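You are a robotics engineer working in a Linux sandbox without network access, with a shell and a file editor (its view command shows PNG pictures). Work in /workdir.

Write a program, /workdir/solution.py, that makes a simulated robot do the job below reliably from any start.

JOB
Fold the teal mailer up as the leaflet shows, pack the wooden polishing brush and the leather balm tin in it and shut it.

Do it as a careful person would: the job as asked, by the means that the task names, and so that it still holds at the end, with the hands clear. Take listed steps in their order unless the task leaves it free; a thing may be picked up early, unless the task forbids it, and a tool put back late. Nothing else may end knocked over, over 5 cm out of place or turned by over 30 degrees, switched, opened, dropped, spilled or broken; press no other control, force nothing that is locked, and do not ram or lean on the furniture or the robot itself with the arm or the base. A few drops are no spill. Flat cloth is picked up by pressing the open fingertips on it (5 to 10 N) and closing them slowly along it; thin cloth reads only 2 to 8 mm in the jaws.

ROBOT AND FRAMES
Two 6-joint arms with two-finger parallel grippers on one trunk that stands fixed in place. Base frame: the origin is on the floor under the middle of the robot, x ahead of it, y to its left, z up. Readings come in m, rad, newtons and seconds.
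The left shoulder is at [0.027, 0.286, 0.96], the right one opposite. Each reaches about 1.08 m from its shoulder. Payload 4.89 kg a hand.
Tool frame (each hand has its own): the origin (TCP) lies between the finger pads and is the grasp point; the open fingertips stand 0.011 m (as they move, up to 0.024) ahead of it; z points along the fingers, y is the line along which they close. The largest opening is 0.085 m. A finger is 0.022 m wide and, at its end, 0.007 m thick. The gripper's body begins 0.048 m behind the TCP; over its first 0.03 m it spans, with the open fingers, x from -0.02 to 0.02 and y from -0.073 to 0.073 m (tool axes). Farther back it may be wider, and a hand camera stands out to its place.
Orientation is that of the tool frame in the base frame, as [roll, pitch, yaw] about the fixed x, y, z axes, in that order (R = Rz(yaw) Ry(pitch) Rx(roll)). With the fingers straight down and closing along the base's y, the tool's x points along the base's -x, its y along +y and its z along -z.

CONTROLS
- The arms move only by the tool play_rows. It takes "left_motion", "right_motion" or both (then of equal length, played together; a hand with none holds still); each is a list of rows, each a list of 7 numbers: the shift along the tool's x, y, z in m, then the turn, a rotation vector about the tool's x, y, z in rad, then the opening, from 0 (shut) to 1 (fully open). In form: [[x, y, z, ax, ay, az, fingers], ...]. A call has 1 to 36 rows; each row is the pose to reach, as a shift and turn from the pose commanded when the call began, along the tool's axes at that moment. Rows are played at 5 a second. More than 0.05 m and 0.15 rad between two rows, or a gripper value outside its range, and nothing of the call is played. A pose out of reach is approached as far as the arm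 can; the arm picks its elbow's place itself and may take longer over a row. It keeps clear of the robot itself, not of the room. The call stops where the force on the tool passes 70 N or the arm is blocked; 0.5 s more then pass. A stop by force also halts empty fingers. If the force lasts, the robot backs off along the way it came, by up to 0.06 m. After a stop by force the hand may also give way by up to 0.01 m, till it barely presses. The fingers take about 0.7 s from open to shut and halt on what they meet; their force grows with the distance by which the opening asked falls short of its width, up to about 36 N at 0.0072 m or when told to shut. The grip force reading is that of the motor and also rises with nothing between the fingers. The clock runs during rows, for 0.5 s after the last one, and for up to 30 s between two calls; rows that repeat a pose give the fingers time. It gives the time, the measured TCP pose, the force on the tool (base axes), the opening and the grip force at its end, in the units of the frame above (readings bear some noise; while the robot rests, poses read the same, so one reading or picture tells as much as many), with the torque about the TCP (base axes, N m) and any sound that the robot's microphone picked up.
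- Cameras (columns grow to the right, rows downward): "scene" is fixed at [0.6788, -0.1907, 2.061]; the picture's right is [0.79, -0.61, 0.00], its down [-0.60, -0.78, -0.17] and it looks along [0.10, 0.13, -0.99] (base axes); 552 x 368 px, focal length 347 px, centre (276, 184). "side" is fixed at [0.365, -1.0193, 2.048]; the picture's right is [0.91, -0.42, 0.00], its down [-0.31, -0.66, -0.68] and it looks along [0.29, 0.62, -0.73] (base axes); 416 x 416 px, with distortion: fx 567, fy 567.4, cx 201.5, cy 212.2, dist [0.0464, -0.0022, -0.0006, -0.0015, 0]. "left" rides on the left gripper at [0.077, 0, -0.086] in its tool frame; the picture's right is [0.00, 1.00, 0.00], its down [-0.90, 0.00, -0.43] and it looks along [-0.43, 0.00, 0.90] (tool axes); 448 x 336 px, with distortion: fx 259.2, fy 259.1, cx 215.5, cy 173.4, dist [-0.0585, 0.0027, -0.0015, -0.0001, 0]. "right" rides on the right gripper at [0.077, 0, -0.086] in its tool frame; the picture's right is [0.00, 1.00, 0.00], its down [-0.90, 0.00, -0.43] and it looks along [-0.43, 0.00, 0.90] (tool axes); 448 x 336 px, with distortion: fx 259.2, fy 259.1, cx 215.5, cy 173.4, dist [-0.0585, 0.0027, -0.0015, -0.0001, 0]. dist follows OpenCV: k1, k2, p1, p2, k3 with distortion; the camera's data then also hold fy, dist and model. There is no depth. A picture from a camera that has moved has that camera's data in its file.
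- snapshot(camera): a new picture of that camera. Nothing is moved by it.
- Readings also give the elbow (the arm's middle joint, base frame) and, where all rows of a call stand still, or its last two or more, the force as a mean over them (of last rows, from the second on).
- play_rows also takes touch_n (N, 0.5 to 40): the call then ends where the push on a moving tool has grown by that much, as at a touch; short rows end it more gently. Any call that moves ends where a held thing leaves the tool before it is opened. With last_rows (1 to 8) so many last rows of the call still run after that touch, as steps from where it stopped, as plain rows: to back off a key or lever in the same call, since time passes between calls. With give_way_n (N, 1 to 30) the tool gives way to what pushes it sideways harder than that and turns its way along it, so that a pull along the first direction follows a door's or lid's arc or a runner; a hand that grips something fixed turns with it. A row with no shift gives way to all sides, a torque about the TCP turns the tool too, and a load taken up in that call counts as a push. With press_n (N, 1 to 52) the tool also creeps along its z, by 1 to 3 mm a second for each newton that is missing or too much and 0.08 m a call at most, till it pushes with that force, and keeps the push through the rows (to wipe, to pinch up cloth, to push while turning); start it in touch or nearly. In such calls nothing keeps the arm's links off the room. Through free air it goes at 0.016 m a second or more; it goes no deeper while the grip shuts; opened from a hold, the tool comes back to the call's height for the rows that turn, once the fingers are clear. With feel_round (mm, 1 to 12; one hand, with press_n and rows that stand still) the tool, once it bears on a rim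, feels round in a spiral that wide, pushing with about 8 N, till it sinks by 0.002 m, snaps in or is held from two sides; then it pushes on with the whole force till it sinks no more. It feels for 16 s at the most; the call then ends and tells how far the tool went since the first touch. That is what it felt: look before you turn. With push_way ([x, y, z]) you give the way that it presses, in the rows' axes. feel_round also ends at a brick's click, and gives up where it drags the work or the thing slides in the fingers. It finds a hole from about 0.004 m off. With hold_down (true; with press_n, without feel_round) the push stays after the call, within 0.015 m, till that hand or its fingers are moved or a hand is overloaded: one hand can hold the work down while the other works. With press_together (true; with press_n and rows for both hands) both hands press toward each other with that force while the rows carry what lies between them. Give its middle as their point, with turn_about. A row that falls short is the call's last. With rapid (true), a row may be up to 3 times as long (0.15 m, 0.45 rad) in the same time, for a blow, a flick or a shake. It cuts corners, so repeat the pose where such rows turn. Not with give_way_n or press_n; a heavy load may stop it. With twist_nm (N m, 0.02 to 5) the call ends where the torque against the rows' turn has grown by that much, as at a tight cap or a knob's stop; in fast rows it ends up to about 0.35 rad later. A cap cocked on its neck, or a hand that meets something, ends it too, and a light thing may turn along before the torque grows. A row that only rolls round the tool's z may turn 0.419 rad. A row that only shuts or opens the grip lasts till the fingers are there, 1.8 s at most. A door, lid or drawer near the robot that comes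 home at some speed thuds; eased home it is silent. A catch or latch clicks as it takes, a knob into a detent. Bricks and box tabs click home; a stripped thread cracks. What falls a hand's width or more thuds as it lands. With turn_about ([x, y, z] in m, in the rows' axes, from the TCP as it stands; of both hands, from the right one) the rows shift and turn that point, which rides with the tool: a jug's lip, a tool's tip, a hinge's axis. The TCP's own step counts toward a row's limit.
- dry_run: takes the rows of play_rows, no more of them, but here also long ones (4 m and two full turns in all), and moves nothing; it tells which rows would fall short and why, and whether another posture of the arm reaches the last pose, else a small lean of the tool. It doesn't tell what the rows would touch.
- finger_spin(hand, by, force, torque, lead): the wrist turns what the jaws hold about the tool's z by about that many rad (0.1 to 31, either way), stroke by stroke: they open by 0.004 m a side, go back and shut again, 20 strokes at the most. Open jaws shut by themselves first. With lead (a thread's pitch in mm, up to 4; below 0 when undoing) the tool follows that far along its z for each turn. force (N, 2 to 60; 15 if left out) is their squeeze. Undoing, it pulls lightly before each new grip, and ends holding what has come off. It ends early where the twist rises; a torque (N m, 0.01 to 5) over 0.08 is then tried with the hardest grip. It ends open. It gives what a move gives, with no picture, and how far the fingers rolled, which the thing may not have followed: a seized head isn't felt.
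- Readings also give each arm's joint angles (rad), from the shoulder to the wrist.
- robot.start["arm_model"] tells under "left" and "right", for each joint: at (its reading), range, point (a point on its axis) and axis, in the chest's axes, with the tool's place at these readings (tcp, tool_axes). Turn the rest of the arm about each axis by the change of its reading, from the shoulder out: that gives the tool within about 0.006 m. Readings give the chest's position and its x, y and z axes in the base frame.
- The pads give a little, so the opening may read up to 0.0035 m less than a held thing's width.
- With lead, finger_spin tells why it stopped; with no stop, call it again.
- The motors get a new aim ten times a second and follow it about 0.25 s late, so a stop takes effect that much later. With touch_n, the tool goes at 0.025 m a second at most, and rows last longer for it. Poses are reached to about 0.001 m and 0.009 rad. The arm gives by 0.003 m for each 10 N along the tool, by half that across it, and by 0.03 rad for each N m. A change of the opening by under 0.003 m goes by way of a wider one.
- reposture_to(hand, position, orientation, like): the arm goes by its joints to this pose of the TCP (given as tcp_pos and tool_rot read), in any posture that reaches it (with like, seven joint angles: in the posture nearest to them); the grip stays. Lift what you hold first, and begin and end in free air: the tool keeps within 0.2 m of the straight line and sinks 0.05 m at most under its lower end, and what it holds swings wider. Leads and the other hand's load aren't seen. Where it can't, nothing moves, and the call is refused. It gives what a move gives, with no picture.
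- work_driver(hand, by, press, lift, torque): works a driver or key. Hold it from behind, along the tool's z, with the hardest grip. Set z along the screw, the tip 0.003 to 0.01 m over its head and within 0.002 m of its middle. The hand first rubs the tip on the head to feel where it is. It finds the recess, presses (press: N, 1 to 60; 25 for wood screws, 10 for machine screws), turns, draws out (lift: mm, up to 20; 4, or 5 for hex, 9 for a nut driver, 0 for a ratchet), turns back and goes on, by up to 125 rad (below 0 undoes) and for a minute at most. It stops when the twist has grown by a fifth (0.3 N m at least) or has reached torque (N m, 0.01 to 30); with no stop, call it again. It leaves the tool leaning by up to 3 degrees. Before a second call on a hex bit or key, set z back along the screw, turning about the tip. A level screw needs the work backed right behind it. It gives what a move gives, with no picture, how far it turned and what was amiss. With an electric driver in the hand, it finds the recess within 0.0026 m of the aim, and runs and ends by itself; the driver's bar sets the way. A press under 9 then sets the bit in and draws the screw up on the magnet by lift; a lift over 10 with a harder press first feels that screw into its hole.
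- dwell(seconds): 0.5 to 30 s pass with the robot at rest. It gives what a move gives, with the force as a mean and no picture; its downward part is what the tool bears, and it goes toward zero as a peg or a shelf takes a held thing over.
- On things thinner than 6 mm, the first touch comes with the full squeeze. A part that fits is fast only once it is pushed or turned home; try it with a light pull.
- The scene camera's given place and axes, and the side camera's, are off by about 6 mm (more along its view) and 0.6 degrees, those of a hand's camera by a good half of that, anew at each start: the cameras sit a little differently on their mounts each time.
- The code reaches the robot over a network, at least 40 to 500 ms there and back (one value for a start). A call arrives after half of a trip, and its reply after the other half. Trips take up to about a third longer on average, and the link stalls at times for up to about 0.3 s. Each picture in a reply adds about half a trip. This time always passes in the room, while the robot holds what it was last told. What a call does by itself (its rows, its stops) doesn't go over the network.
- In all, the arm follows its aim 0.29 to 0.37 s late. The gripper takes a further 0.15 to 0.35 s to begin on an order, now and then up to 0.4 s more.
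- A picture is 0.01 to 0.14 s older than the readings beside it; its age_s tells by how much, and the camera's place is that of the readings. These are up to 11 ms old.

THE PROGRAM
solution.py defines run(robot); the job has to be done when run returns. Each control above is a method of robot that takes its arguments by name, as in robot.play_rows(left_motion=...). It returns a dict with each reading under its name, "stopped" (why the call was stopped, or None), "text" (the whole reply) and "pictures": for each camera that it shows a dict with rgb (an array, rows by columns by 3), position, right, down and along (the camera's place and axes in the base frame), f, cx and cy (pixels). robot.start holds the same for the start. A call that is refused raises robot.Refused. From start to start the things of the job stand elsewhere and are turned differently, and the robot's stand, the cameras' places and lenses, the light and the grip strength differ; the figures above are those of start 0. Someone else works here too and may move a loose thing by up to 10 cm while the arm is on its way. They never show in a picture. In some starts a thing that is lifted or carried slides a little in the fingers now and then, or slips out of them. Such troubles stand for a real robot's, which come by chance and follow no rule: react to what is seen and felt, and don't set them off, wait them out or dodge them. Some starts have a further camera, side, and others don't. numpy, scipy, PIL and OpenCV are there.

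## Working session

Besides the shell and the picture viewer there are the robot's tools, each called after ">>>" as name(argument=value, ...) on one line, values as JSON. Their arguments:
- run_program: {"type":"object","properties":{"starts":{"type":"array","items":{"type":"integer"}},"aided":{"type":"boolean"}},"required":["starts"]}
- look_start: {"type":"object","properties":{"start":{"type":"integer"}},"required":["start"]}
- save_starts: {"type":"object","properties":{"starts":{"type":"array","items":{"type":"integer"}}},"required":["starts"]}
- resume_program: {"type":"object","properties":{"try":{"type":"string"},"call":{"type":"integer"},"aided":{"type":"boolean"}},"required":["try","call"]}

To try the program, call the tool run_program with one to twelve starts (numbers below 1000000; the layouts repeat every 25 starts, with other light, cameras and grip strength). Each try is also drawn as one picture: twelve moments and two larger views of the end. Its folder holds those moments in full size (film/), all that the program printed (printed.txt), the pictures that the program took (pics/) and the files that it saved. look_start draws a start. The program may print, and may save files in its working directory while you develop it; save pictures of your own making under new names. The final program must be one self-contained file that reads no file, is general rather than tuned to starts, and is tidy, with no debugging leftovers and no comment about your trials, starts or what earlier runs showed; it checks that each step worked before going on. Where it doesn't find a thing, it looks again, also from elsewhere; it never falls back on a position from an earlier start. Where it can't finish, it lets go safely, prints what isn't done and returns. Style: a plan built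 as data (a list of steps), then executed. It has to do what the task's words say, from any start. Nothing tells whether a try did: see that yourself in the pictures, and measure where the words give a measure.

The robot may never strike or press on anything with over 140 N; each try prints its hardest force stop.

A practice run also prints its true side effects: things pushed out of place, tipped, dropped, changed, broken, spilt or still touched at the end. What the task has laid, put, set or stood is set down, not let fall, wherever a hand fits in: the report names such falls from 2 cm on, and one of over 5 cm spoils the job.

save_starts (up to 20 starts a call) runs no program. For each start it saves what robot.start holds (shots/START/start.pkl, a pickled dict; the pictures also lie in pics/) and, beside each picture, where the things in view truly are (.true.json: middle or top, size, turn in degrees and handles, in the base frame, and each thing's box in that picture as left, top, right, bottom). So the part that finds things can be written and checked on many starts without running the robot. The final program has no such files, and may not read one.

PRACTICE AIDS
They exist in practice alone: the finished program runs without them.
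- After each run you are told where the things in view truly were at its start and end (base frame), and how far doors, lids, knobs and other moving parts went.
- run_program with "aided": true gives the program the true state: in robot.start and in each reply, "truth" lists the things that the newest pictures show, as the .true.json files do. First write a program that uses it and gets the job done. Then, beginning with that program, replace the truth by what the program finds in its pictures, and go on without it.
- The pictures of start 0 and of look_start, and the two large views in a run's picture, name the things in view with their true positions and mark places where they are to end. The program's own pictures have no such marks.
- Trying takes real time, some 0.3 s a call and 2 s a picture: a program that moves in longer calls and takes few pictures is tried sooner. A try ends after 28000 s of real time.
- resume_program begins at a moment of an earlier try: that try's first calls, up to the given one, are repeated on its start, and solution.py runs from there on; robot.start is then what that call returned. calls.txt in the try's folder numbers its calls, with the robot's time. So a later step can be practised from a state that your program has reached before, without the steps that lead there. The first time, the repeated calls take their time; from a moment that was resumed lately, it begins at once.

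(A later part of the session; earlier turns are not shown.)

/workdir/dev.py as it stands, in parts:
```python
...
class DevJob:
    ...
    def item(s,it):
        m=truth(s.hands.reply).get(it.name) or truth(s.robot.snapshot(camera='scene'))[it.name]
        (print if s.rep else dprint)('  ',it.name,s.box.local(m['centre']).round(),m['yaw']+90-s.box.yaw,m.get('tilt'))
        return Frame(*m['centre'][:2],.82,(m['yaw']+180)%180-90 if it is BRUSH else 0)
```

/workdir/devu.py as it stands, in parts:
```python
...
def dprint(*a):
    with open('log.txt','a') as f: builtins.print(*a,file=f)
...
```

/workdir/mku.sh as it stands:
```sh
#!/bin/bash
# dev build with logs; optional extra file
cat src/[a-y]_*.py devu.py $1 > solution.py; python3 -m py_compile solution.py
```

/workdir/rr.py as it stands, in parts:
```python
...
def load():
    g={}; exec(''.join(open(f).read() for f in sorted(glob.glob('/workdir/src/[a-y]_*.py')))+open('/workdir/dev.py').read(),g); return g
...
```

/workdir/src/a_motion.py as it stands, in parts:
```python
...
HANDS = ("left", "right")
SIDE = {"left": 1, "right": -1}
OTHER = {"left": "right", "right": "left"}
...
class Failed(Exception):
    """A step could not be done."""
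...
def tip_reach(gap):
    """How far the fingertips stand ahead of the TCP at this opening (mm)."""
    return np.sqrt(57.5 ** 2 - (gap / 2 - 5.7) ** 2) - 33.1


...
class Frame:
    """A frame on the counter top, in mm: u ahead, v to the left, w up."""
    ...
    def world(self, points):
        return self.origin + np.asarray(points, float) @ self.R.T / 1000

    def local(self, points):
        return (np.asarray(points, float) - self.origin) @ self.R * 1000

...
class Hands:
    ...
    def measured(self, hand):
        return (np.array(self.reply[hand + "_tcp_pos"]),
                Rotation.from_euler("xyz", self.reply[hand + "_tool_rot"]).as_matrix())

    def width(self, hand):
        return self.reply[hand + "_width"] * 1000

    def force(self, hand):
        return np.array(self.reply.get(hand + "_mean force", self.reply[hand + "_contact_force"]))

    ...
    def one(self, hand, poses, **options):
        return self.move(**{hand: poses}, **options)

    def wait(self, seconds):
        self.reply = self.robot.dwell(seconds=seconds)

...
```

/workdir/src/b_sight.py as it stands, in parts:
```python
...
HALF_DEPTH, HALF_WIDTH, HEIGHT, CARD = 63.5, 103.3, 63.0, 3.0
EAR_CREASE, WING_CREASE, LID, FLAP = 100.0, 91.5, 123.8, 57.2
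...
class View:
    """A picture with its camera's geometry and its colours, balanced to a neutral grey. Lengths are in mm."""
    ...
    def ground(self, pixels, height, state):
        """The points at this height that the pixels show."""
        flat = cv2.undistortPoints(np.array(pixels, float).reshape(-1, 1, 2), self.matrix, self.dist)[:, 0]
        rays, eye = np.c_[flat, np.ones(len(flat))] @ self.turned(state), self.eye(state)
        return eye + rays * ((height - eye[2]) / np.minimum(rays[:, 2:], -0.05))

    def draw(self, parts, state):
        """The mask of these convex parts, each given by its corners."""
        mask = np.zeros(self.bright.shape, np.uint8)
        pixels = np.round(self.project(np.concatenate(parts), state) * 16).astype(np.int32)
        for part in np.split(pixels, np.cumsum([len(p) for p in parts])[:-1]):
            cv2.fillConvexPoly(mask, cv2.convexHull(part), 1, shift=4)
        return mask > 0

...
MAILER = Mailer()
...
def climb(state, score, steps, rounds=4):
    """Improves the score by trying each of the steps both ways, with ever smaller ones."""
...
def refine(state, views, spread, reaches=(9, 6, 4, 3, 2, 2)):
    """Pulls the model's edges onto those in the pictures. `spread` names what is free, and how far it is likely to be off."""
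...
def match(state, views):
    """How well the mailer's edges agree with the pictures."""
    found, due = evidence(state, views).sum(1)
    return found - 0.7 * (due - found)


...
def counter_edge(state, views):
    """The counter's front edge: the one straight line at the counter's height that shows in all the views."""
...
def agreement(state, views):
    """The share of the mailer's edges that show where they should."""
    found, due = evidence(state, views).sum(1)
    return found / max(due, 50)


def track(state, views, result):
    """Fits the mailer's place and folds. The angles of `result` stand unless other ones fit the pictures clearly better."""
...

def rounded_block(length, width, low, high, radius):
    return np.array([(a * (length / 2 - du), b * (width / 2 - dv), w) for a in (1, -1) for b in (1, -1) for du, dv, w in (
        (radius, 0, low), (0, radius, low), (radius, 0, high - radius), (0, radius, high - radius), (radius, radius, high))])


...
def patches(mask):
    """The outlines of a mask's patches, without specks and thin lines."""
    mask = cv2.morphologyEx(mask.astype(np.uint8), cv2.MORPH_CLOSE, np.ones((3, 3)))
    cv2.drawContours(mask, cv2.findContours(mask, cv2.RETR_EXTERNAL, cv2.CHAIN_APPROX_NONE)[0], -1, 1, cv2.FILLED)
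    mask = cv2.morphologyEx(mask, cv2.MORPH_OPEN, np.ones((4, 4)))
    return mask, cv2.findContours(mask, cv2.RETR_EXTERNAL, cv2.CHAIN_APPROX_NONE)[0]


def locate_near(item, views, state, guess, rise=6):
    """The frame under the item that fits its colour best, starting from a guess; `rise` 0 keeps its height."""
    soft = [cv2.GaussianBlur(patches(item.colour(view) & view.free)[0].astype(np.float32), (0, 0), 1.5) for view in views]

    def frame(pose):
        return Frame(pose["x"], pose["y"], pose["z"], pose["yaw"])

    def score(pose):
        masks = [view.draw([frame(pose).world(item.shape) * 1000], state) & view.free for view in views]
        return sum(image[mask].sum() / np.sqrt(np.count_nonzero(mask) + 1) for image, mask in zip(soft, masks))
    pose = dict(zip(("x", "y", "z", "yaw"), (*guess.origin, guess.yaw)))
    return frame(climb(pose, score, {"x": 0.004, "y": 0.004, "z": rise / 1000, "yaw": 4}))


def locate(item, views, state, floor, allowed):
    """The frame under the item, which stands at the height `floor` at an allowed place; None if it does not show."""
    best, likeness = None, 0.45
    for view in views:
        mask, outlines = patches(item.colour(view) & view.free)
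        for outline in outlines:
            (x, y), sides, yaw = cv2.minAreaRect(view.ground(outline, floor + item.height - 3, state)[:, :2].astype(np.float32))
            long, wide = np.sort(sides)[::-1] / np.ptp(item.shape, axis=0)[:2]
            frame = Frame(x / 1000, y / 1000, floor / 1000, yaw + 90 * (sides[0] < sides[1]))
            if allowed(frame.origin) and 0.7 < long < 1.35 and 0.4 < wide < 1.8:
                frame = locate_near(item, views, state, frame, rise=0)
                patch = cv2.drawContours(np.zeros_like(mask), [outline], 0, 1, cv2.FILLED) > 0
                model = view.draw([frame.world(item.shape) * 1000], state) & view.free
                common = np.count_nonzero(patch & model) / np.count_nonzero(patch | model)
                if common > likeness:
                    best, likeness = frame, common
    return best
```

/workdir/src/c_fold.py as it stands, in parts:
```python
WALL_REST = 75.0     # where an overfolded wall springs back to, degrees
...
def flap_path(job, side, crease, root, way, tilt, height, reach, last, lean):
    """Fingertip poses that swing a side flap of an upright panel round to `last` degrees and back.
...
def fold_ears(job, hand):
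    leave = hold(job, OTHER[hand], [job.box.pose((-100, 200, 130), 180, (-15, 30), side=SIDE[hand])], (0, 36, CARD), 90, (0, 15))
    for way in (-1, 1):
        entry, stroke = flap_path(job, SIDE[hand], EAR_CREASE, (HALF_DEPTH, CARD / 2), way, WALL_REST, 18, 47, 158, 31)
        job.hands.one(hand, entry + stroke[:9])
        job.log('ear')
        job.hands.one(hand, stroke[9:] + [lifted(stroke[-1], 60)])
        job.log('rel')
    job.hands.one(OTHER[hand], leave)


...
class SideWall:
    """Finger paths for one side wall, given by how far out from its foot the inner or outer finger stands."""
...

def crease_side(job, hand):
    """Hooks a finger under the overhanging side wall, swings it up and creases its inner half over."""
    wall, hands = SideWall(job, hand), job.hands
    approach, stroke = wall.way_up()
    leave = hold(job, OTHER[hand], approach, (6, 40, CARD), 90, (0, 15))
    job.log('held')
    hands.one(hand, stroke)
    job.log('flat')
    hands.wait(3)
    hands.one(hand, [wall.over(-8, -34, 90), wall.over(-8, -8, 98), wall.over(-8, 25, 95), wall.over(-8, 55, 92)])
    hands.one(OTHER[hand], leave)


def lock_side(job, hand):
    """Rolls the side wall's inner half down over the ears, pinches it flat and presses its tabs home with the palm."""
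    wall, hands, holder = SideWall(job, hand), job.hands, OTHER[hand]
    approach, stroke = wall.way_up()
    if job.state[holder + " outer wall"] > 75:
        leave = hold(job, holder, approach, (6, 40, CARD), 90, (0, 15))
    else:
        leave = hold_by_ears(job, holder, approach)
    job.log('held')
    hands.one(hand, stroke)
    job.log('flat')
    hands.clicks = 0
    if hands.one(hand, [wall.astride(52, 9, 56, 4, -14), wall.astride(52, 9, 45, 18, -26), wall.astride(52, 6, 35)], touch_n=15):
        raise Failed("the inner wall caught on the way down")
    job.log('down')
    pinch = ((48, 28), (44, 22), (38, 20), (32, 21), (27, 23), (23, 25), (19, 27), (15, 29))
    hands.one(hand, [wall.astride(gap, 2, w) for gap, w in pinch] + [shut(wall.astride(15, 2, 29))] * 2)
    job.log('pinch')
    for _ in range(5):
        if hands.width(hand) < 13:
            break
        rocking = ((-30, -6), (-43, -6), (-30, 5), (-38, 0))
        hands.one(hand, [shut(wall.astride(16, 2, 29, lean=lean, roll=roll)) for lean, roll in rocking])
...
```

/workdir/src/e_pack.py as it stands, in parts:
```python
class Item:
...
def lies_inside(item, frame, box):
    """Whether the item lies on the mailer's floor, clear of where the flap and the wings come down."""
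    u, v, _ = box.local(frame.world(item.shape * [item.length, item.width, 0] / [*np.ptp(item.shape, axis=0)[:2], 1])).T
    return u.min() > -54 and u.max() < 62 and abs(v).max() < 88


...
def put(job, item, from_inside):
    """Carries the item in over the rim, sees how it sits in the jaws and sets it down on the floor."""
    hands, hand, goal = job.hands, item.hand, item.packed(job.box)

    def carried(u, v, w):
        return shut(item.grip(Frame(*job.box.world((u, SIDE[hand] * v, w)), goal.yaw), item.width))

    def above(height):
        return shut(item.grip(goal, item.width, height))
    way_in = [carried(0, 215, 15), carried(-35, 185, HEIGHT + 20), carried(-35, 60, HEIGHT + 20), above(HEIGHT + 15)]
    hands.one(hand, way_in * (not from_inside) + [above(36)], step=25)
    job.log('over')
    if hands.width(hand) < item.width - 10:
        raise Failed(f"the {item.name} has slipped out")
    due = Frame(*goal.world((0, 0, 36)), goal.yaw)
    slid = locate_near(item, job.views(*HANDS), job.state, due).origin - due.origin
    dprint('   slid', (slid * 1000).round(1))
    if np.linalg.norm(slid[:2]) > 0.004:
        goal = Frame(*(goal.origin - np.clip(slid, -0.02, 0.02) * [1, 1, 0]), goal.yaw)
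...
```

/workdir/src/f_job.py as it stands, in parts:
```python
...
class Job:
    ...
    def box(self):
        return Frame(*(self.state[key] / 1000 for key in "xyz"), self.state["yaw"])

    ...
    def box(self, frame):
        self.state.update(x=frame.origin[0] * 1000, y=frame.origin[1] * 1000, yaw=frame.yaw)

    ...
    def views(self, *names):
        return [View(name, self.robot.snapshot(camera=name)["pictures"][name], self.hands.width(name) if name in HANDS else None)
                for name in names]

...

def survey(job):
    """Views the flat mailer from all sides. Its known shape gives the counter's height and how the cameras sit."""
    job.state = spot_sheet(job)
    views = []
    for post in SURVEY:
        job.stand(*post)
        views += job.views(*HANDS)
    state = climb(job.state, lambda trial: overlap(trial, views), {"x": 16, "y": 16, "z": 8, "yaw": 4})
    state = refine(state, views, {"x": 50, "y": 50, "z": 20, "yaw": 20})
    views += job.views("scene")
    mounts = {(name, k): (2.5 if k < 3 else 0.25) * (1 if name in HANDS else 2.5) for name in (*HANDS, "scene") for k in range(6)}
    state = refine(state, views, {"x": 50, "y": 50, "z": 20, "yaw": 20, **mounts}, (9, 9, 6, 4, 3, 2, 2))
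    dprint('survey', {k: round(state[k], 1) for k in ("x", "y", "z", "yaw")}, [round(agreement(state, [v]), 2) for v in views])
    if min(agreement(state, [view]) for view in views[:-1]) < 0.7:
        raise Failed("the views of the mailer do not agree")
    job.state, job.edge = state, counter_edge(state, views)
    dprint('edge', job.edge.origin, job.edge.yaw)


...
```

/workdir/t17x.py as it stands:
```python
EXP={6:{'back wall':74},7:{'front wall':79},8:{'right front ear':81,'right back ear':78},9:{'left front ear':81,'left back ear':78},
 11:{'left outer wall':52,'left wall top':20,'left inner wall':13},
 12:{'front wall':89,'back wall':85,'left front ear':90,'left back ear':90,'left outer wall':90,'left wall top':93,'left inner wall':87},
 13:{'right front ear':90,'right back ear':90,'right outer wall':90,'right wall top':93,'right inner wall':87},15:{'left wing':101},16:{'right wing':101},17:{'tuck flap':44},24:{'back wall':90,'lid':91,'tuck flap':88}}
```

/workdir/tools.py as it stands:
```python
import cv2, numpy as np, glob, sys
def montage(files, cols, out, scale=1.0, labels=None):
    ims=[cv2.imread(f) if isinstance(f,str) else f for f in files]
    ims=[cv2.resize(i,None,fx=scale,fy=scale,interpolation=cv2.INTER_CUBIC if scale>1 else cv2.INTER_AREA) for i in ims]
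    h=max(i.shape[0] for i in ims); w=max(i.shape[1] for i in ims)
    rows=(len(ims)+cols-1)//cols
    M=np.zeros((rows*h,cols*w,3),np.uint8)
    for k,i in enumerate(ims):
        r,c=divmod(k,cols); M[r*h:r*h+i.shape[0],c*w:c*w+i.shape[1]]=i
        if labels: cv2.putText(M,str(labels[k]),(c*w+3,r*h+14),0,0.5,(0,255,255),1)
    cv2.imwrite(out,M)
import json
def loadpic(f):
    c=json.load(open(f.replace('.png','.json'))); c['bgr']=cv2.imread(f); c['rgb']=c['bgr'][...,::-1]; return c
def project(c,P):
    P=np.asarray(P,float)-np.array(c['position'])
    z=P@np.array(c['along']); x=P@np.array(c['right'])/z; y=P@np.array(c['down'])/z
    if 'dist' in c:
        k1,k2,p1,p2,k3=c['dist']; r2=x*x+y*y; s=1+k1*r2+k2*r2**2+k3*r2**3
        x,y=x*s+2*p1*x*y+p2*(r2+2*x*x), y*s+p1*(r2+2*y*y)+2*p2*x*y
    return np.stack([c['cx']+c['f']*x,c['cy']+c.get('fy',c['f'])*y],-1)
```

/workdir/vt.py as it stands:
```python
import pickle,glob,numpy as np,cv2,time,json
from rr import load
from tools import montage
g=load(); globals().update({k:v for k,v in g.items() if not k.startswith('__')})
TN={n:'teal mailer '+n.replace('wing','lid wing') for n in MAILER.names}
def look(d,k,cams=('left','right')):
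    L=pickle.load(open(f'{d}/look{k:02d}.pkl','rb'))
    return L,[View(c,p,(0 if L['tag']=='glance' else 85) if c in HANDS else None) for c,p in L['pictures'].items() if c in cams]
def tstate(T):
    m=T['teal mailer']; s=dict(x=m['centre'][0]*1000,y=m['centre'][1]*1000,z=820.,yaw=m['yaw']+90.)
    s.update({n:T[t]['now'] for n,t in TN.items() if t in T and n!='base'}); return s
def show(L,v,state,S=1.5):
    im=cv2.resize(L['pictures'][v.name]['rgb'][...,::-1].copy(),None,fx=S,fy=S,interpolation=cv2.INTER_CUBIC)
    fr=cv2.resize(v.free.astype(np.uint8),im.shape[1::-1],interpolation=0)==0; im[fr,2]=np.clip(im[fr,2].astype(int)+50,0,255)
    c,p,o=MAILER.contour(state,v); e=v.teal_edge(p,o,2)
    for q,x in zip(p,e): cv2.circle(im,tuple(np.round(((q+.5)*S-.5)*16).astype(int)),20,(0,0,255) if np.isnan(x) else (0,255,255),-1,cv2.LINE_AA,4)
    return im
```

View /workdir/v/a.png

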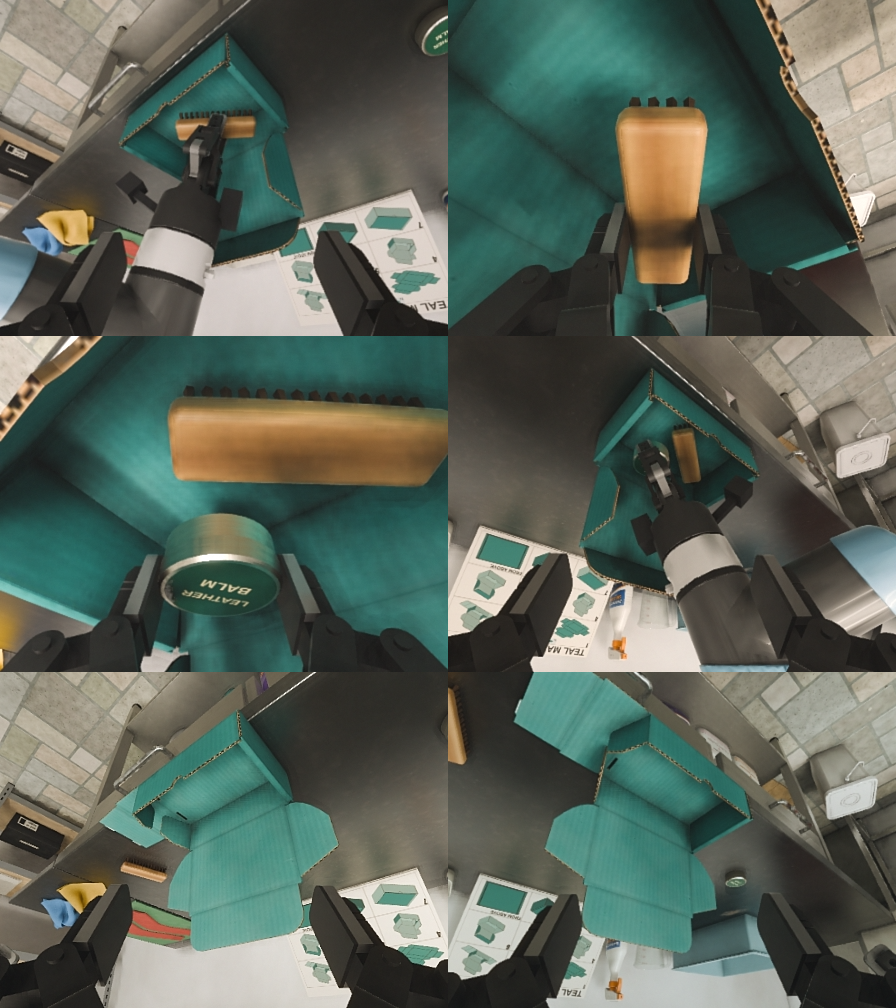

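```bash
cd /workdir && cat >> vt.py <<'E'
from tools import loadpic
def pics(d,*names,gap=85):
    out=[]
    for n in names:
        c=loadpic(f'{d}/pics/{n}.png'); cam=n.split('_')[1]; out.append(View(cam,c,gap if cam in HANDS else None))
    return out
E
cat > t24.py <<'E'
from vt import *
from t17x import EXP
def meas(s,V,tag):
    o=[]
    for n in ('right front ear','right back ear'):
        A=np.arange(50,96,3); sc=[match({**s,n:a},V) for a in A]; k=int(np.argmax(sc))
        f=refine({**s,n:A[k]},V,{n:10},(3,2)); o.append(f"{f[n]:.0f} {(np.array(sc)-max(sc)).round().astype(int).tolist()}")
    print(tag,*o)
for d,k,nm,t in (('runs/032_start3',9,('134_left','135_right'),'65 70'),('runs/032_start3',10,('142_left','143_right'),'65 70'),('runs/032_start3',11,('155_left','156_right'),'68 69'),('runs/032_start3',13,('181_left','182_right'),'68 60')):
    meas(pickle.load(open(f'{d}/state{k:02d}.pkl','rb'))['state'],pics(d,*nm),t)
for d in sorted(glob.glob('runs/030_start*'))[:-1]:
    n=d.split('start')[1]; s=pickle.load(open(f'v/cal{n}.pk','rb')); s.update(dict.fromkeys(MAILER.names,0.))
    for k in (6,7,8,9,11): s.update(EXP[k])
    L,V=look(d,12); t=tstate(L['truth']); s.update({q:t[q] for q in('x','y','yaw')}); s=track(s,V,EXP[12]); meas(s,V,f"{t['right front ear']:.0f} {t['right back ear']:.0f}")
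E
python3 t24.py
```

```text
65 70 65 [-17, -15, -15, -14, -5, 0, 0, -5, -6, -8, -8, -9, -10, -10, -12, -13] 75 [-23, -21, -18, -16, -15, -5, -2, 0, 0, -2, -9, -15, -20, -24, -24, -28]
65 70 65 [-15, -15, -14, -10, -3, 0, 0, -3, -4, -6, -6, -8, -11, -11, -12, -11] 74 [-18, -16, -12, -10, -8, -5, -1, 0, -2, -3, -5, -10, -14, -13, -19, -23]
68 69 67 [-19, -19, -15, -17, -15, -5, 0, -5, -7, -8, -10, -11, -13, -15, -14, -15] 73 [-28, -23, -21, -21, -15, -7, 0, -1, -1, -7, -13, -21, -25, -27, -32, -34]
68 60 68 [-17, -17, -17, -15, -14, -3, 0, -3, -6, -8, -10, -10, -13, -15, -14, -16] 62 [-20, -20, -13, -1, 0, -3, -3, -6, -8, -11, -10, -16, -22, -24, -27, -27]
80 76 80 [-14, -14, -14, -12, -14, -14, -11, -12, -6, -3, -2, 0, 0, -3, -3, -3] 81 [-18, -16, -14, -10, -10, -7, -8, -7, -1, 0, -2, -4, -5, -7, -12, -13]
76 74 76 [-14, -14, -14, -14, -13, -11, -13, -8, -3, 0, 0, -3, -5, -5, -6, -4] 78 [-19, -17, -16, -14, -14, -9, -8, -2, -3, 0, -6, -8, -14, -17, -19, -21]
77 78 80 [-18, -18, -18, -18, -16, -14, -14, -15, -14, -5, 0, -3, -5, -7, -8, -7] 82 [-23, -23, -21, -20, -18, -18, -12, -8, -6, 0, 0, -2, -8, -14, -16, -18]
74 74 75 [-18, -18, -18, -16, -16, -14, -15, -7, -3, 0, -3, -6, -7, -7, -9, -7] 79 [-20, -19, -16, -16, -12, -9, -6, -5, 0, -1, -1, -5, -11, -14, -20, -20]
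78 78 77 [-16, -14, -14, -14, -14, -13, -11, -11, -4, -2, 0, -2, -3, -5, -6, -8] 79 [-31, -30, -30, -27, -25, -20, -16, -11, -6, -6, 0, -7, -9, -14, -19, -22]
73 74 72 [-16, -16, -14, -16, -14, -14, -8, -6, 0, -2, -5, -7, -7, -8, -7, -8] 79 [-18, -16, -12, -12, -13, -7, -8, -3, -1, 0, -4, -5, -9, -15, -14, -18]
74 73 75 [-16, -16, -16, -16, -14, -13, -13, -6, -5, 0, -5, -7, -8, -8, -9, -8] 77 [-17, -15, -14, -12, -11, -6, -6, -4, 0, -1, -4, -5, -11, -15, -16, -20]
```

```bash
cd /workdir && python3 - <<'E'
s=open('src/b_sight.py').read()
i=s.index('def locate_near(')
s=s[:i]+'''def locate(item, views, state, floor, allowed):
    """The frame under the item, which stands at the height `floor` at an allowed place; None if it does not show."""
    seen = [patches(item.colour(view) & view.free) for view in views]
    soft = [cv2.GaussianBlur(mask.astype(np.float32), (0, 0), 1.5) for mask, _ in seen]

    def frame(pose):
        return Frame(pose["x"] / 1000, pose["y"] / 1000, floor / 1000, pose["yaw"])

    def drawn(pose, view):
        return view.draw([frame(pose).world(item.shape) * 1000], state) & view.free

    def score(pose):
        masks = [drawn(pose, view) for view in views]
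        return sum(image[mask].sum() / np.sqrt(np.count_nonzero(mask) + 1) for image, mask in zip(soft, masks))
    best, likeness = None, 0.45
    for view, (mask, outlines) in zip(views, seen):
        for outline in outlines:
            spots = view.ground(outline, floor + item.height - 3, state)
            (x, y), sides, yaw = cv2.minAreaRect(spots[:, :2].astype(np.float32))
            long, wide = np.sort(sides)[::-1] / np.ptp(item.shape, axis=0)[:2]
            pose = {"x": x, "y": y, "yaw": yaw + 90 * (sides[0] < sides[1])}
            if allowed(frame(pose).origin) and 0.7 < long < 1.35 and 0.4 < wide < 1.8:
                pose = climb(pose, score, {"x": 4, "y": 4, "yaw": 4})
                patch, model = cv2.drawContours(np.zeros_like(mask), [outline], 0, 1, cv2.FILLED) > 0, drawn(pose, view)
                common = np.count_nonzero(patch & model) / np.count_nonzero(patch | model)
                if common > likeness:
                    best, likeness = frame(pose), common
    return best
'''
s=s.replace('''def rounded_block(''','''def gauge(state, views, name):
    """The angle of one crease that fits the pictures best."""
    state = max(({**state, name: angle} for angle in range(30, 100, 3)), key=lambda trial: match(trial, views))
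    return refine(state, views, {name: 10}, (3, 2))[name]


def rounded_block(''')
open('src/b_sight.py','w').write(s)

s=open('src/e_pack.py').read()
a=s.index("    hands.one(hand, way_in * (not from_inside)"); b=s.index("    job.log('down')")
s=s[:a]+'''    hands.one(hand, ([] if from_inside else way_in) + [above(36), above(15)], step=25)
    job.log('over')
    if hands.width(hand) < item.width - 10:
        raise Failed(f"the {item.name} has slipped out")
    hands.one(hand, [above(-7)], step=2, touch_n=4)
'''+s[b:]
s=s.replace("Carries the item in over the rim, sees how it sits in the jaws and sets it down on the floor.","Carries the item in over the rim and lowers it till it touches the floor.")
s=s.replace('''    u, v, _ = box.local(frame.world(item.shape * [item.length, item.width, 0] / [*np.ptp(item.shape, axis=0)[:2], 1])).T
''','''    u, v, _ = box.local(frame.world(item.shape * item.length / np.ptp(item.shape[:, 0]))).T
''')
open('src/e_pack.py','w').write(s)

s=open('src/c_fold.py').read()
s=s.replace('''    for way in (-1, 1):
        entry, stroke = flap_path(job, SIDE[hand], EAR_CREASE, (HALF_DEPTH, CARD / 2), way, WALL_REST, 18, 47, 158, 31)
''','''    for way, wall in ((-1, "front wall"), (1, "back wall")):
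        tilt = max(WALL_REST, job.state[wall] - 4)
        entry, stroke = flap_path(job, SIDE[hand], EAR_CREASE, (HALF_DEPTH, CARD / 2), way, tilt, 18, 47, 158, 31)
''')
s=s.replace('''    wall, hands, holder = SideWall(job, hand), job.hands, OTHER[hand]
''','''    wall, hands, holder = SideWall(job, hand), job.hands, OTHER[hand]
    if job.state[hand + " outer wall"] < 25 and splayed(job, hand):
        fold_ears(job, hand)
        job.look()
''')
s=s.replace('''def crease_side(job, hand):''','''def splayed(job, hand):
    """Whether an ear stands so far out that it would block the side wall."""
    dprint('   ears', [round(gauge(job.state, job.sights, f"{hand} {ear}")) for ear in ("front ear", "back ear")])
    return any(gauge(job.state, job.sights, f"{hand} {ear}") < least for ear, least in (("front ear", 74), ("back ear", 76)))


def crease_side(job, hand):''')
open('src/c_fold.py','w').write(s)

s=open('src/f_job.py').read()
a=s.index("    mounts = {(name, k)"); b=s.index("    dprint('edge'")
s=s[:a]+'''    spread = {(name, k): (2.5 if k < 3 else 0.25) * (1 if name in HANDS else 2.5) for name in (*HANDS, "scene") for k in range(6)}
    spread.update(x=50, y=50, yaw=20)
    state = refine(state, views, {**spread, "z": 20}, (9, 9, 6, 4, 3, 2, 2))
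    dprint('survey', {k: round(float(state[k]), 1) for k in ("x", "y", "z", "yaw")}, [round(float(agreement(state, [v])), 2) for v in views])
    if min(agreement(state, [view]) for view in views[:-1]) < 0.7:
        raise Failed("the views of the mailer do not agree")
    job.state = state
    job.state = refine({**state, "z": feel_height(job)}, views, spread, (3, 2, 2))
    job.edge = counter_edge(job.state, views)
'''+s[b:]
s=s.replace('''def survey(job):
    """Views the flat mailer from all sides. Its known shape gives the counter's height and how the cameras sit."""''','''def feel_height(job):
    """The counter's height, from a light touch on the card (mm)."""
    hands = job.hands
    hands.one("left", [job.box.pose((0, 30, w), 180) for w in (40, 12)])
    for w in (-2, -6, -10):
        hands.one("left", [job.box.pose((0, 30, w), 180)], step=5)
        hands.wait(0.5)
        if hands.force("left")[2] > 6:
            height = hands.measured("left")[0][2] * 1000 - tip_reach(0) - CARD + 0.5
            hands.one("left", [job.box.pose((0, 60, 100), 180)])
            return height
    raise Failed("the fingers did not meet the mailer")


def survey(job):
    """Views the flat mailer from all sides. Its known shape tells how the cameras sit."""''')
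open('src/f_job.py','w').write(s)
E
./mku.sh
```

```text
(no output)
```

>>> run_program(starts=[3,4,6,7,9,10,11,13,14,15,17,18], aided=true)

```text
start 3: the program ran to its end; ended at 453 s after 216 calls; force stops 0; side effects: none; picture: runs/033_start3/film.png
truly, at the start (base frame, m): teal mailer middle [0.746, -0.016, 0.821], turned -118.0 degrees; wooden polishing brush middle [0.742, -0.357, 0.834], turned -74.0 degrees; teal mailer inside top [0.75, -0.018, 0.823], turned -118.0 degrees; leather balm tin middle [0.774, 0.289, 0.832], turned -94.0 degrees; teal mailer left front ear middle [0.724, 0.142, 0.821], turned to -0.0 degrees (shut 90.0, open 0.0); teal mailer right inner wall middle [0.65, -0.196, 0.821], turned to 0.0 degrees (shut 90.0, open 0.0); teal mailer right wall top middle [0.666, -0.166, 0.821], turned to 0.0 degrees (shut 90.0, open 0.0); teal mailer right outer wall middle [0.682, -0.135, 0.821], turned to 0.0 degrees (shut 90.0, open 0.0); teal mailer right front ear middle [0.602, -0.085, 0.821], turned to -0.0 degrees (shut 90.0, open 0.0); teal mailer left inner wall middle [0.843, 0.164, 0.821], turned to 0.0 degrees (shut 90.0, open 0.0); teal mailer left wall top middle [0.826, 0.134, 0.821], turned to 0.0 degrees (shut 90.0, open 0.0); teal mailer left outer wall middle [0.81, 0.103, 0.821], turned to 0.0 degrees (shut 90.0, open 0.0); teal mailer front wall middle [0.662, 0.029, 0.821], turned to 0.0 degrees (shut 90.0, open 0.0); teal mailer right back ear middle [0.768, -0.174, 0.821], turned to 0.0 degrees (shut 90.0, open 0.0); brush drawer middle [0.76, 0.345, 0.686], slid to 0.0 (shut 0.0, open 0.36); teal mailer right lid wing middle [0.86, -0.208, 0.821], turned to 0.0 degrees (shut 90.0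, open 0.0)
truly, at the end (base frame, m): teal mailer middle [0.672, -0.046, 0.821], turned -90.0 degrees; wooden polishing brush middle [0.677, -0.023, 0.837], turned -38.0 degrees; teal mailer inside top [0.676, -0.046, 0.823], turned -90.0 degrees; leather balm tin middle [0.695, -0.084, 0.835], turned 109.0 degrees; teal mailer left wall top middle [0.672, 0.054, 0.884], turned to 91.2 degrees (shut 90.0, open 0.0); teal mailer right wall top middle [0.672, -0.147, 0.885], turned to 90.4 degrees (shut 90.0, open 0.0); teal mailer left front ear middle [0.635, 0.054, 0.853], turned to 89.5 degrees (shut 90.0, open 0.0); teal mailer right front ear middle [0.635, -0.147, 0.853], turned to 89.5 degrees (shut 90.0, open 0.0); teal mailer left lid wing middle [0.673, 0.041, 0.859], turned to 100.9 degrees (shut 90.0, open 0.0); teal mailer right lid wing middle [0.673, -0.134, 0.859], turned to 100.9 degrees (shut 90.0, open 0.0); teal mailer left outer wall middle [0.672, 0.057, 0.853], turned to 89.6 degrees (shut 90.0, open 0.0); teal mailer left inner wall middle [0.672, 0.05, 0.853], turned to 88.2 degrees (shut 90.0, open 0.0); teal mailer right outer wall middle [0.672, -0.15, 0.853], turned to 89.6 degrees (shut 90.0, open 0.0); teal mailer lid middle [0.673, -0.046, 0.882], turned to 91.8 degrees (shut 90.0, open 0.0); teal mailer right inner wall middle [0.672, -0.143, 0.853], turned to 88.9 degrees (shut 90.0, open 0.0); teal mailer front wall middle [0.606, -0.047, 0.853], turned to 87.0 degrees (shut 90.0, open 0.0)
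truly, parts that move: teal mailer left front ear turns from 90 (shut) to 0 (open) degrees: -0 at the start, -3.5 to 154 on the way, 89.5 at the end; teal mailer right inner wall turns from 90 (shut) to 0 (open) degrees: 0 at the start, -0.1 to 109.8 on the way, 88.9 at the end; teal mailer right wall top turns from 90 (shut) to 0 (open) degrees: 0 at the start, -0.1 to 98.1 on the way, 90.4 at the end; teal mailer right outer wall turns from 90 (shut) to 0 (open) degrees: 0 at the start, 0 to 90.4 on the way, 89.6 at the end; teal mailer right front ear turns from 90 (shut) to 0 (open) degrees: -0 at the start, -3.5 to 157 on the way, 89.5 at the end; teal mailer left inner wall turns from 90 (shut) to 0 (open) degrees: 0 at the start, 0 to 108.4 on the way, 88.2 at the end; teal mailer left wall top turns from 90 (shut) to 0 (open) degrees: 0 at the start, 0 to 96.5 on the way, 91.2 at the end; teal mailer left outer wall turns from 90 (shut) to 0 (open) degrees: 0 at the start, 0 to 95.6 on the way, 89.6 at the end
The mailer is folded, packed and shut.

start 4: the program ran to its end; ended at 440 s after 206 calls; force stops 0; side effects: none; picture: runs/033_start4/film.png
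truly, at the start (base frame, m): teal mailer middle [0.751, 0.0, 0.821], turned -109.0 degrees; wooden polishing brush middle [0.768, -0.357, 0.834], turned -111.0 degrees; teal mailer inside top [0.755, -0.001, 0.823], turned -109.0 degrees; leather balm tin middle [0.798, 0.313, 0.832], turned -97.0 degrees; teal mailer right inner wall middle [0.683, -0.192, 0.821], turned to 0.0 degrees (shut 90.0, open 0.0); teal mailer right wall top middle [0.694, -0.16, 0.821], turned to 0.0 degrees (shut 90.0, open 0.0); teal mailer right outer wall middle [0.706, -0.127, 0.821], turned to 0.0 degrees (shut 90.0, open 0.0); teal mailer right front ear middle [0.619, -0.09, 0.821], turned to -0.0 degrees (shut 90.0, open 0.0); teal mailer right back ear middle [0.797, -0.152, 0.821], turned to 0.0 degrees (shut 90.0, open 0.0); teal mailer left front ear middle [0.705, 0.153, 0.821], turned to -0.0 degrees (shut 90.0, open 0.0); teal mailer left wall top middle [0.807, 0.16, 0.821], turned to 0.0 degrees (shut 90.0, open 0.0); teal mailer left inner wall middle [0.819, 0.193, 0.821], turned to 0.0 degrees (shut 90.0, open 0.0); teal mailer left outer wall middle [0.796, 0.128, 0.821], turned to 0.0 degrees (shut 90.0, open 0.0); teal mailer right lid wing middle [0.892, -0.172, 0.821], turned to 0.0 degrees (shut 90.0, open 0.0); teal mailer front wall middle [0.661, 0.032, 0.821], turned to 0.0 degrees (shut 90.0, open 0.0); teal mailer back wall middle [0.841, -0.032, 0.821], turned to -0.0 degrees (shut 90.0, open 0.0)
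truly, at the end (base frame, m): teal mailer middle [0.675, -0.049, 0.821], turned -88.0 degrees; wooden polishing brush middle [0.679, -0.025, 0.837], turned 144.0 degrees; teal mailer inside top [0.679, -0.049, 0.823], turned -88.0 degrees; leather balm tin middle [0.699, -0.086, 0.835], turned 60.0 degrees; teal mailer left wall top middle [0.673, 0.051, 0.884], turned to 91.1 degrees (shut 90.0, open 0.0); teal mailer right wall top middle [0.678, -0.149, 0.884], turned to 91.8 degrees (shut 90.0, open 0.0); teal mailer left front ear middle [0.635, 0.05, 0.854], turned to 89.5 degrees (shut 90.0, open 0.0); teal mailer right front ear middle [0.641, -0.15, 0.854], turned to 89.5 degrees (shut 90.0, open 0.0); teal mailer left lid wing middle [0.673, 0.038, 0.859], turned to 101.2 degrees (shut 90.0, open 0.0); teal mailer right lid wing middle [0.677, -0.137, 0.859], turned to 101.2 degrees (shut 90.0, open 0.0); teal mailer left outer wall middle [0.673, 0.054, 0.853], turned to 89.6 degrees (shut 90.0, open 0.0); teal mailer left inner wall middle [0.673, 0.047, 0.853], turned to 88.2 degrees (shut 90.0, open 0.0); teal mailer lid middle [0.676, -0.049, 0.882], turned to 90.9 degrees (shut 90.0, open 0.0); teal mailer right outer wall middle [0.678, -0.153, 0.853], turned to 89.6 degrees (shut 90.0, open 0.0); teal mailer right inner wall middle [0.678, -0.146, 0.853], turned to 87.6 degrees (shut 90.0, open 0.0); teal mailer front wall middle [0.609, -0.051, 0.853], turned to 86.2 degrees (shut 90.0, open 0.0)
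truly, parts that move: teal mailer right inner wall turns from 90 (shut) to 0 (open) degrees: 0 at the start, -0.2 to 110.2 on the way, 87.6 at the end; teal mailer right wall top turns from 90 (shut) to 0 (open) degrees: 0 at the start, -0.2 to 98.3 on the way, 91.8 at the end; teal mailer right outer wall turns from 90 (shut) to 0 (open) degrees: 0 at the start, 0 to 90.4 on the way, 89.6 at the end; teal mailer right front ear turns from 90 (shut) to 0 (open) degrees: -0 at the start, -2 to 154.7 on the way, 89.5 at the end; teal mailer right back ear turns from 90 (shut) to 0 (open) degrees: 0 at the start, -0.6 to 151.6 on the way, 89.5 at the end; teal mailer left front ear turns from 90 (shut) to 0 (open) degrees: -0 at the start, -2 to 153.9 on the way, 89.5 at the end; teal mailer left wall top turns from 90 (shut) to 0 (open) degrees: 0 at the start, 0 to 98.2 on the way, 91.1 at the end; teal mailer left inner wall turns from 90 (shut) to 0 (open) degrees: 0 at the start, 0 to 107.2 on the way, 88.2 at the end
Trying to pack the balm tin: stopped in row 15 (left hand): the held thing left the tool; the leather balm tin does not lie well in the mailer.
The mailer is folded, packed and shut.

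start 6: the program ran to its end; ended at 472 s after 191 calls; force stops 0; side effects: none; picture: runs/033_start6/film.png
truly, at the start (base frame, m): teal mailer middle [0.759, 0.015, 0.821], turned -89.0 degrees; wooden polishing brush middle [0.847, -0.346, 0.834], turned -66.0 degrees; teal mailer inside top [0.763, 0.015, 0.823], turned -89.0 degrees; leather balm tin middle [0.776, 0.309, 0.832], turned -77.0 degrees; teal mailer left front ear middle [0.662, 0.141, 0.821], turned to -0.0 degrees (shut 90.0, open 0.0); teal mailer right front ear middle [0.668, -0.116, 0.821], turned to -0.0 degrees (shut 90.0, open 0.0); teal mailer left inner wall middle [0.755, 0.219, 0.821], turned to 0.0 degrees (shut 90.0, open 0.0); teal mailer right inner wall middle [0.764, -0.189, 0.821], turned to 0.0 degrees (shut 90.0, open 0.0); teal mailer left wall top middle [0.756, 0.185, 0.821], turned to 0.0 degrees (shut 90.0, open 0.0); teal mailer right wall top middle [0.763, -0.155, 0.821], turned to 0.0 degrees (shut 90.0, open 0.0); teal mailer left outer wall middle [0.756, 0.15, 0.821], turned to 0.0 degrees (shut 90.0, open 0.0); teal mailer right outer wall middle [0.762, -0.12, 0.821], turned to 0.0 degrees (shut 90.0, open 0.0); teal mailer front wall middle [0.664, 0.013, 0.821], turned to 0.0 degrees (shut 90.0, open 0.0); teal mailer left back ear middle [0.851, 0.145, 0.821], turned to 0.0 degrees (shut 90.0, open 0.0); teal mailer right back ear middle [0.856, -0.112, 0.821], turned to 0.0 degrees (shut 90.0, open 0.0)
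truly, at the end (base frame, m): teal mailer middle [0.674, -0.045, 0.821], turned -88.0 degrees; wooden polishing brush middle [0.679, -0.019, 0.837], turned -36.0 degrees; teal mailer inside top [0.678, -0.045, 0.823], turned -88.0 degrees; leather balm tin middle [0.698, -0.081, 0.835], turned 159.0 degrees; teal mailer left wall top middle [0.672, 0.055, 0.884], turned to 93.6 degrees (shut 90.0, open 0.0); teal mailer right wall top middle [0.677, -0.145, 0.884], turned to 92.8 degrees (shut 90.0, open 0.0); teal mailer left front ear middle [0.636, 0.054, 0.852], turned to 89.6 degrees (shut 90.0, open 0.0); teal mailer right front ear middle [0.641, -0.146, 0.852], turned to 89.6 degrees (shut 90.0, open 0.0); teal mailer left lid wing middle [0.672, 0.043, 0.859], turned to 100.8 degrees (shut 90.0, open 0.0); teal mailer right lid wing middle [0.677, -0.132, 0.859], turned to 101.5 degrees (shut 90.0, open 0.0); teal mailer left outer wall middle [0.672, 0.059, 0.853], turned to 89.6 degrees (shut 90.0, open 0.0); teal mailer left inner wall middle [0.672, 0.052, 0.853], turned to 85.7 degrees (shut 90.0, open 0.0); teal mailer right outer wall middle [0.677, -0.148, 0.853], turned to 89.6 degrees (shut 90.0, open 0.0); teal mailer lid middle [0.675, -0.045, 0.882], turned to 90.9 degrees (shut 90.0, open 0.0); teal mailer right inner wall middle [0.677, -0.141, 0.853], turned to 86.6 degrees (shut 90.0, open 0.0); teal mailer front wall middle [0.61, -0.046, 0.853], turned to 89.1 degrees (shut 90.0, open 0.0)
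truly, parts that move: teal mailer left front ear turns from 90 (shut) to 0 (open) degrees: -0 at the start, -2.1 to 157.2 on the way, 89.6 at the end; teal mailer right front ear turns from 90 (shut) to 0 (open) degrees: -0 at the start, -2.1 to 154.1 on the way, 89.6 at the end; teal mailer left inner wall turns from 90 (shut) to 0 (open) degrees: 0 at the start, 0 to 107.3 on the way, 85.7 at the end; teal mailer right inner wall turns from 90 (shut) to 0 (open) degrees: 0 at the start, 0 to 109.3 on the way, 86.6 at the end; teal mailer left wall top turns from 90 (shut) to 0 (open) degrees: 0 at the start, 0 to 98.2 on the way, 93.6 at the end; teal mailer right wall top turns from 90 (shut) to 0 (open) degrees: 0 at the start, 0 to 98.3 on the way, 92.8 at the end; teal mailer left outer wall turns from 90 (shut) to 0 (open) degrees: 0 at the start, 0 to 95.9 on the way, 89.6 at the end; teal mailer right outer wall turns from 90 (shut) to 0 (open) degrees: 0 at the start, 0 to 90.4 on the way, 89.6 at the end
The mailer is folded, packed and shut.

start 7: the program ran to its end; ended at 419 s after 197 calls; force stops 0; side effects: none; picture: runs/033_start7/film.png
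truly, at the start (base frame, m): teal mailer middle [0.747, -0.087, 0.821], turned -89.0 degrees; wooden polishing brush middle [0.773, -0.383, 0.834], turned -62.0 degrees; teal mailer inside top [0.751, -0.087, 0.823], turned -89.0 degrees; leather balm tin middle [0.792, 0.314, 0.832], turned -100.0 degrees; teal mailer left front ear middle [0.65, 0.04, 0.821], turned to -0.0 degrees (shut 90.0, open 0.0); teal mailer right front ear middle [0.656, -0.217, 0.821], turned to -0.0 degrees (shut 90.0, open 0.0); teal mailer left inner wall middle [0.743, 0.117, 0.821], turned to 0.0 degrees (shut 90.0, open 0.0); teal mailer left wall top middle [0.744, 0.083, 0.821], turned to 0.0 degrees (shut 90.0, open 0.0); teal mailer right inner wall middle [0.751, -0.291, 0.821], turned to 0.0 degrees (shut 90.0, open 0.0); teal mailer left outer wall middle [0.745, 0.048, 0.821], turned to 0.0 degrees (shut 90.0, open 0.0); teal mailer right wall top middle [0.751, -0.257, 0.821], turned to 0.0 degrees (shut 90.0, open 0.0); teal mailer right outer wall middle [0.75, -0.222, 0.821], turned to 0.0 degrees (shut 90.0, open 0.0); teal mailer front wall middle [0.652, -0.089, 0.821], turned to 0.0 degrees (shut 90.0, open 0.0)
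truly, at the end (base frame, m): teal mailer middle [0.677, -0.048, 0.821], turned -89.0 degrees; wooden polishing brush middle [0.681, -0.025, 0.837], turned -37.0 degrees; teal mailer inside top [0.681, -0.048, 0.823], turned -89.0 degrees; leather balm tin middle [0.701, -0.086, 0.835], turned 137.0 degrees; teal mailer left wall top middle [0.675, 0.052, 0.884], turned to 90.6 degrees (shut 90.0, open 0.0); teal mailer right wall top middle [0.678, -0.148, 0.884], turned to 92.1 degrees (shut 90.0, open 0.0); teal mailer left front ear middle [0.638, 0.052, 0.853], turned to 89.5 degrees (shut 90.0, open 0.0); teal mailer right front ear middle [0.641, -0.149, 0.853], turned to 89.5 degrees (shut 90.0, open 0.0); teal mailer left lid wing middle [0.675, 0.039, 0.859], turned to 101.1 degrees (shut 90.0, open 0.0); teal mailer right lid wing middle [0.678, -0.136, 0.859], turned to 100.9 degrees (shut 90.0, open 0.0); teal mailer left outer wall middle [0.675, 0.056, 0.853], turned to 89.6 degrees (shut 90.0, open 0.0); teal mailer left inner wall middle [0.675, 0.048, 0.853], turned to 88.7 degrees (shut 90.0, open 0.0); teal mailer right outer wall middle [0.678, -0.151, 0.853], turned to 89.6 degrees (shut 90.0, open 0.0); teal mailer right inner wall middle [0.678, -0.144, 0.853], turned to 87.3 degrees (shut 90.0, open 0.0); teal mailer lid middle [0.677, -0.048, 0.882], turned to 90.9 degrees (shut 90.0, open 0.0); teal mailer front wall middle [0.611, -0.049, 0.853], turned to 86.7 degrees (shut 90.0, open 0.0)
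truly, parts that move: teal mailer left front ear turns from 90 (shut) to 0 (open) degrees: -0 at the start, -2 to 155 on the way, 89.5 at the end; teal mailer right front ear turns from 90 (shut) to 0 (open) degrees: -0 at the start, -2 to 154.3 on the way, 89.5 at the end; teal mailer left inner wall turns from 90 (shut) to 0 (open) degrees: 0 at the start, 0 to 111 on the way, 88.7 at the end; teal mailer left wall top turns from 90 (shut) to 0 (open) degrees: 0 at the start, -0.1 to 94.6 on the way, 90.6 at the end; teal mailer right inner wall turns from 90 (shut) to 0 (open) degrees: 0 at the start, 0 to 109.2 on the way, 87.3 at the end; teal mailer left outer wall turns from 90 (shut) to 0 (open) degrees: 0 at the start, 0 to 95.7 on the way, 89.6 at the end; teal mailer right wall top turns from 90 (shut) to 0 (open) degrees: 0 at the start, 0 to 98.2 on the way, 92.1 at the end; teal mailer right outer wall turns from 90 (shut) to 0 (open) degrees: 0 at the start, 0 to 90.4 on the way, 89.6 at the end
The mailer is folded, packed and shut.

start 9: the program ran to its end; ended at 432 s after 203 calls; force stops 0; side effects: none; picture: runs/033_start9/film.png
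truly, at the start (base frame, m): teal mailer middle [0.73, -0.089, 0.821], turned -89.0 degrees; wooden polishing brush middle [0.785, -0.373, 0.834], turned -78.0 degrees; teal mailer inside top [0.734, -0.089, 0.823], turned -89.0 degrees; leather balm tin middle [0.757, 0.315, 0.832], turned -65.0 degrees; teal mailer right front ear middle [0.638, -0.22, 0.821], turned to -0.0 degrees (shut 90.0, open 0.0); teal mailer front wall middle [0.635, -0.091, 0.821], turned to 0.0 degrees (shut 90.0, open 0.0); teal mailer left inner wall middle [0.726, 0.115, 0.821], turned to 0.0 degrees (shut 90.0, open 0.0); teal mailer left front ear middle [0.633, 0.037, 0.821], turned to -0.0 degrees (shut 90.0, open 0.0); teal mailer left wall top middle [0.726, 0.081, 0.821], turned to 0.0 degrees (shut 90.0, open 0.0); teal mailer right wall top middle [0.733, -0.259, 0.821], turned to 0.0 degrees (shut 90.0, open 0.0); teal mailer right outer wall middle [0.733, -0.224, 0.821], turned to 0.0 degrees (shut 90.0, open 0.0); teal mailer right inner wall middle [0.734, -0.293, 0.821], turned to 0.0 degrees (shut 90.0, open 0.0); teal mailer left outer wall middle [0.727, 0.046, 0.821], turned to 0.0 degrees (shut 90.0, open 0.0); teal mailer left back ear middle [0.821, 0.041, 0.821], turned to 0.0 degrees (shut 90.0, open 0.0); teal mailer right back ear middle [0.827, -0.216, 0.821], turned to 0.0 degrees (shut 90.0, open 0.0); teal mailer back wall middle [0.825, -0.087, 0.821], turned to -0.0 degrees (shut 90.0, open 0.0)
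truly, at the end (base frame, m): teal mailer middle [0.673, -0.046, 0.821], turned -89.0 degrees; wooden polishing brush middle [0.679, -0.022, 0.837], turned -37.0 degrees; teal mailer inside top [0.677, -0.046, 0.823], turned -89.0 degrees; leather balm tin middle [0.699, -0.083, 0.835], turned -104.0 degrees; teal mailer right wall top middle [0.675, -0.146, 0.884], turned to 91.2 degrees (shut 90.0, open 0.0); teal mailer left wall top middle [0.672, 0.054, 0.884], turned to 91.6 degrees (shut 90.0, open 0.0); teal mailer right front ear middle [0.637, -0.147, 0.854], turned to 89.5 degrees (shut 90.0, open 0.0); teal mailer left front ear middle [0.635, 0.054, 0.854], turned to 89.5 degrees (shut 90.0, open 0.0); teal mailer right lid wing middle [0.675, -0.134, 0.859], turned to 101.2 degrees (shut 90.0, open 0.0); teal mailer left lid wing middle [0.672, 0.041, 0.859], turned to 101.2 degrees (shut 90.0, open 0.0); teal mailer right outer wall middle [0.675, -0.15, 0.853], turned to 89.6 degrees (shut 90.0, open 0.0); teal mailer right inner wall middle [0.675, -0.142, 0.853], turned to 88.2 degrees (shut 90.0, open 0.0); teal mailer left outer wall middle [0.672, 0.057, 0.853], turned to 89.6 degrees (shut 90.0, open 0.0); teal mailer lid middle [0.674, -0.046, 0.882], turned to 91.1 degrees (shut 90.0, open 0.0); teal mailer left inner wall middle [0.672, 0.05, 0.853], turned to 87.7 degrees (shut 90.0, open 0.0); teal mailer front wall middle [0.607, -0.047, 0.853], turned to 85.5 degrees (shut 90.0, open 0.0)
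truly, parts that move: teal mailer right front ear turns from 90 (shut) to 0 (open) degrees: -0 at the start, -3 to 154.3 on the way, 89.5 at the end; teal mailer front wall turns from 90 (shut) to 0 (open) degrees: 0 at the start, -4.5 to 136 on the way, 85.5 at the end; teal mailer left inner wall turns from 90 (shut) to 0 (open) degrees: 0 at the start, 0 to 105.8 on the way, 87.7 at the end; teal mailer left front ear turns from 90 (shut) to 0 (open) degrees: -0 at the start, -3 to 154.2 on the way, 89.5 at the end; teal mailer left wall top turns from 90 (shut) to 0 (open) degrees: 0 at the start, 0 to 98.4 on the way, 91.6 at the end; teal mailer right wall top turns from 90 (shut) to 0 (open) degrees: 0 at the start, 0 to 97.3 on the way, 91.2 at the end; teal mailer right outer wall turns from 90 (shut) to 0 (open) degrees: 0 at the start, 0 to 90.4 on the way, 89.6 at the end; teal mailer right inner wall turns from 90 (shut) to 0 (open) degrees: 0 at the start, 0 to 109.4 on the way, 88.2 at the end
The mailer is folded, packed and shut.

start 10: the program ran to its end; ended at 450 s after 210 calls; force stops 0; side effects: none; picture: runs/033_start10/film.png
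truly, at the start (base frame, m): teal mailer middle [0.715, -0.022, 0.821], turned -103.0 degrees; wooden polishing brush middle [0.746, -0.352, 0.834], turned -105.0 degrees; teal mailer inside top [0.719, -0.023, 0.823], turned -103.0 degrees; leather balm tin middle [0.782, 0.301, 0.832], turned -92.0 degrees; teal mailer right inner wall middle [0.668, -0.221, 0.821], turned to 0.0 degrees (shut 90.0, open 0.0); teal mailer right wall top middle [0.676, -0.187, 0.821], turned to 0.0 degrees (shut 90.0, open 0.0); teal mailer right front ear middle [0.594, -0.126, 0.821], turned to -0.0 degrees (shut 90.0, open 0.0); teal mailer right outer wall middle [0.684, -0.153, 0.821], turned to 0.0 degrees (shut 90.0, open 0.0); teal mailer right back ear middle [0.777, -0.169, 0.821], turned to 0.0 degrees (shut 90.0, open 0.0); teal mailer front wall middle [0.622, 0.0, 0.821], turned to 0.0 degrees (shut 90.0, open 0.0); teal mailer left front ear middle [0.652, 0.125, 0.821], turned to -0.0 degrees (shut 90.0, open 0.0); teal mailer left inner wall middle [0.761, 0.177, 0.821], turned to 0.0 degrees (shut 90.0, open 0.0); teal mailer left wall top middle [0.753, 0.143, 0.821], turned to 0.0 degrees (shut 90.0, open 0.0); teal mailer back wall middle [0.808, -0.044, 0.821], turned to -0.0 degrees (shut 90.0, open 0.0); teal mailer right lid wing middle [0.874, -0.178, 0.821], turned to 0.0 degrees (shut 90.0, open 0.0); teal mailer left outer wall middle [0.745, 0.11, 0.821], turned to 0.0 degrees (shut 90.0, open 0.0)
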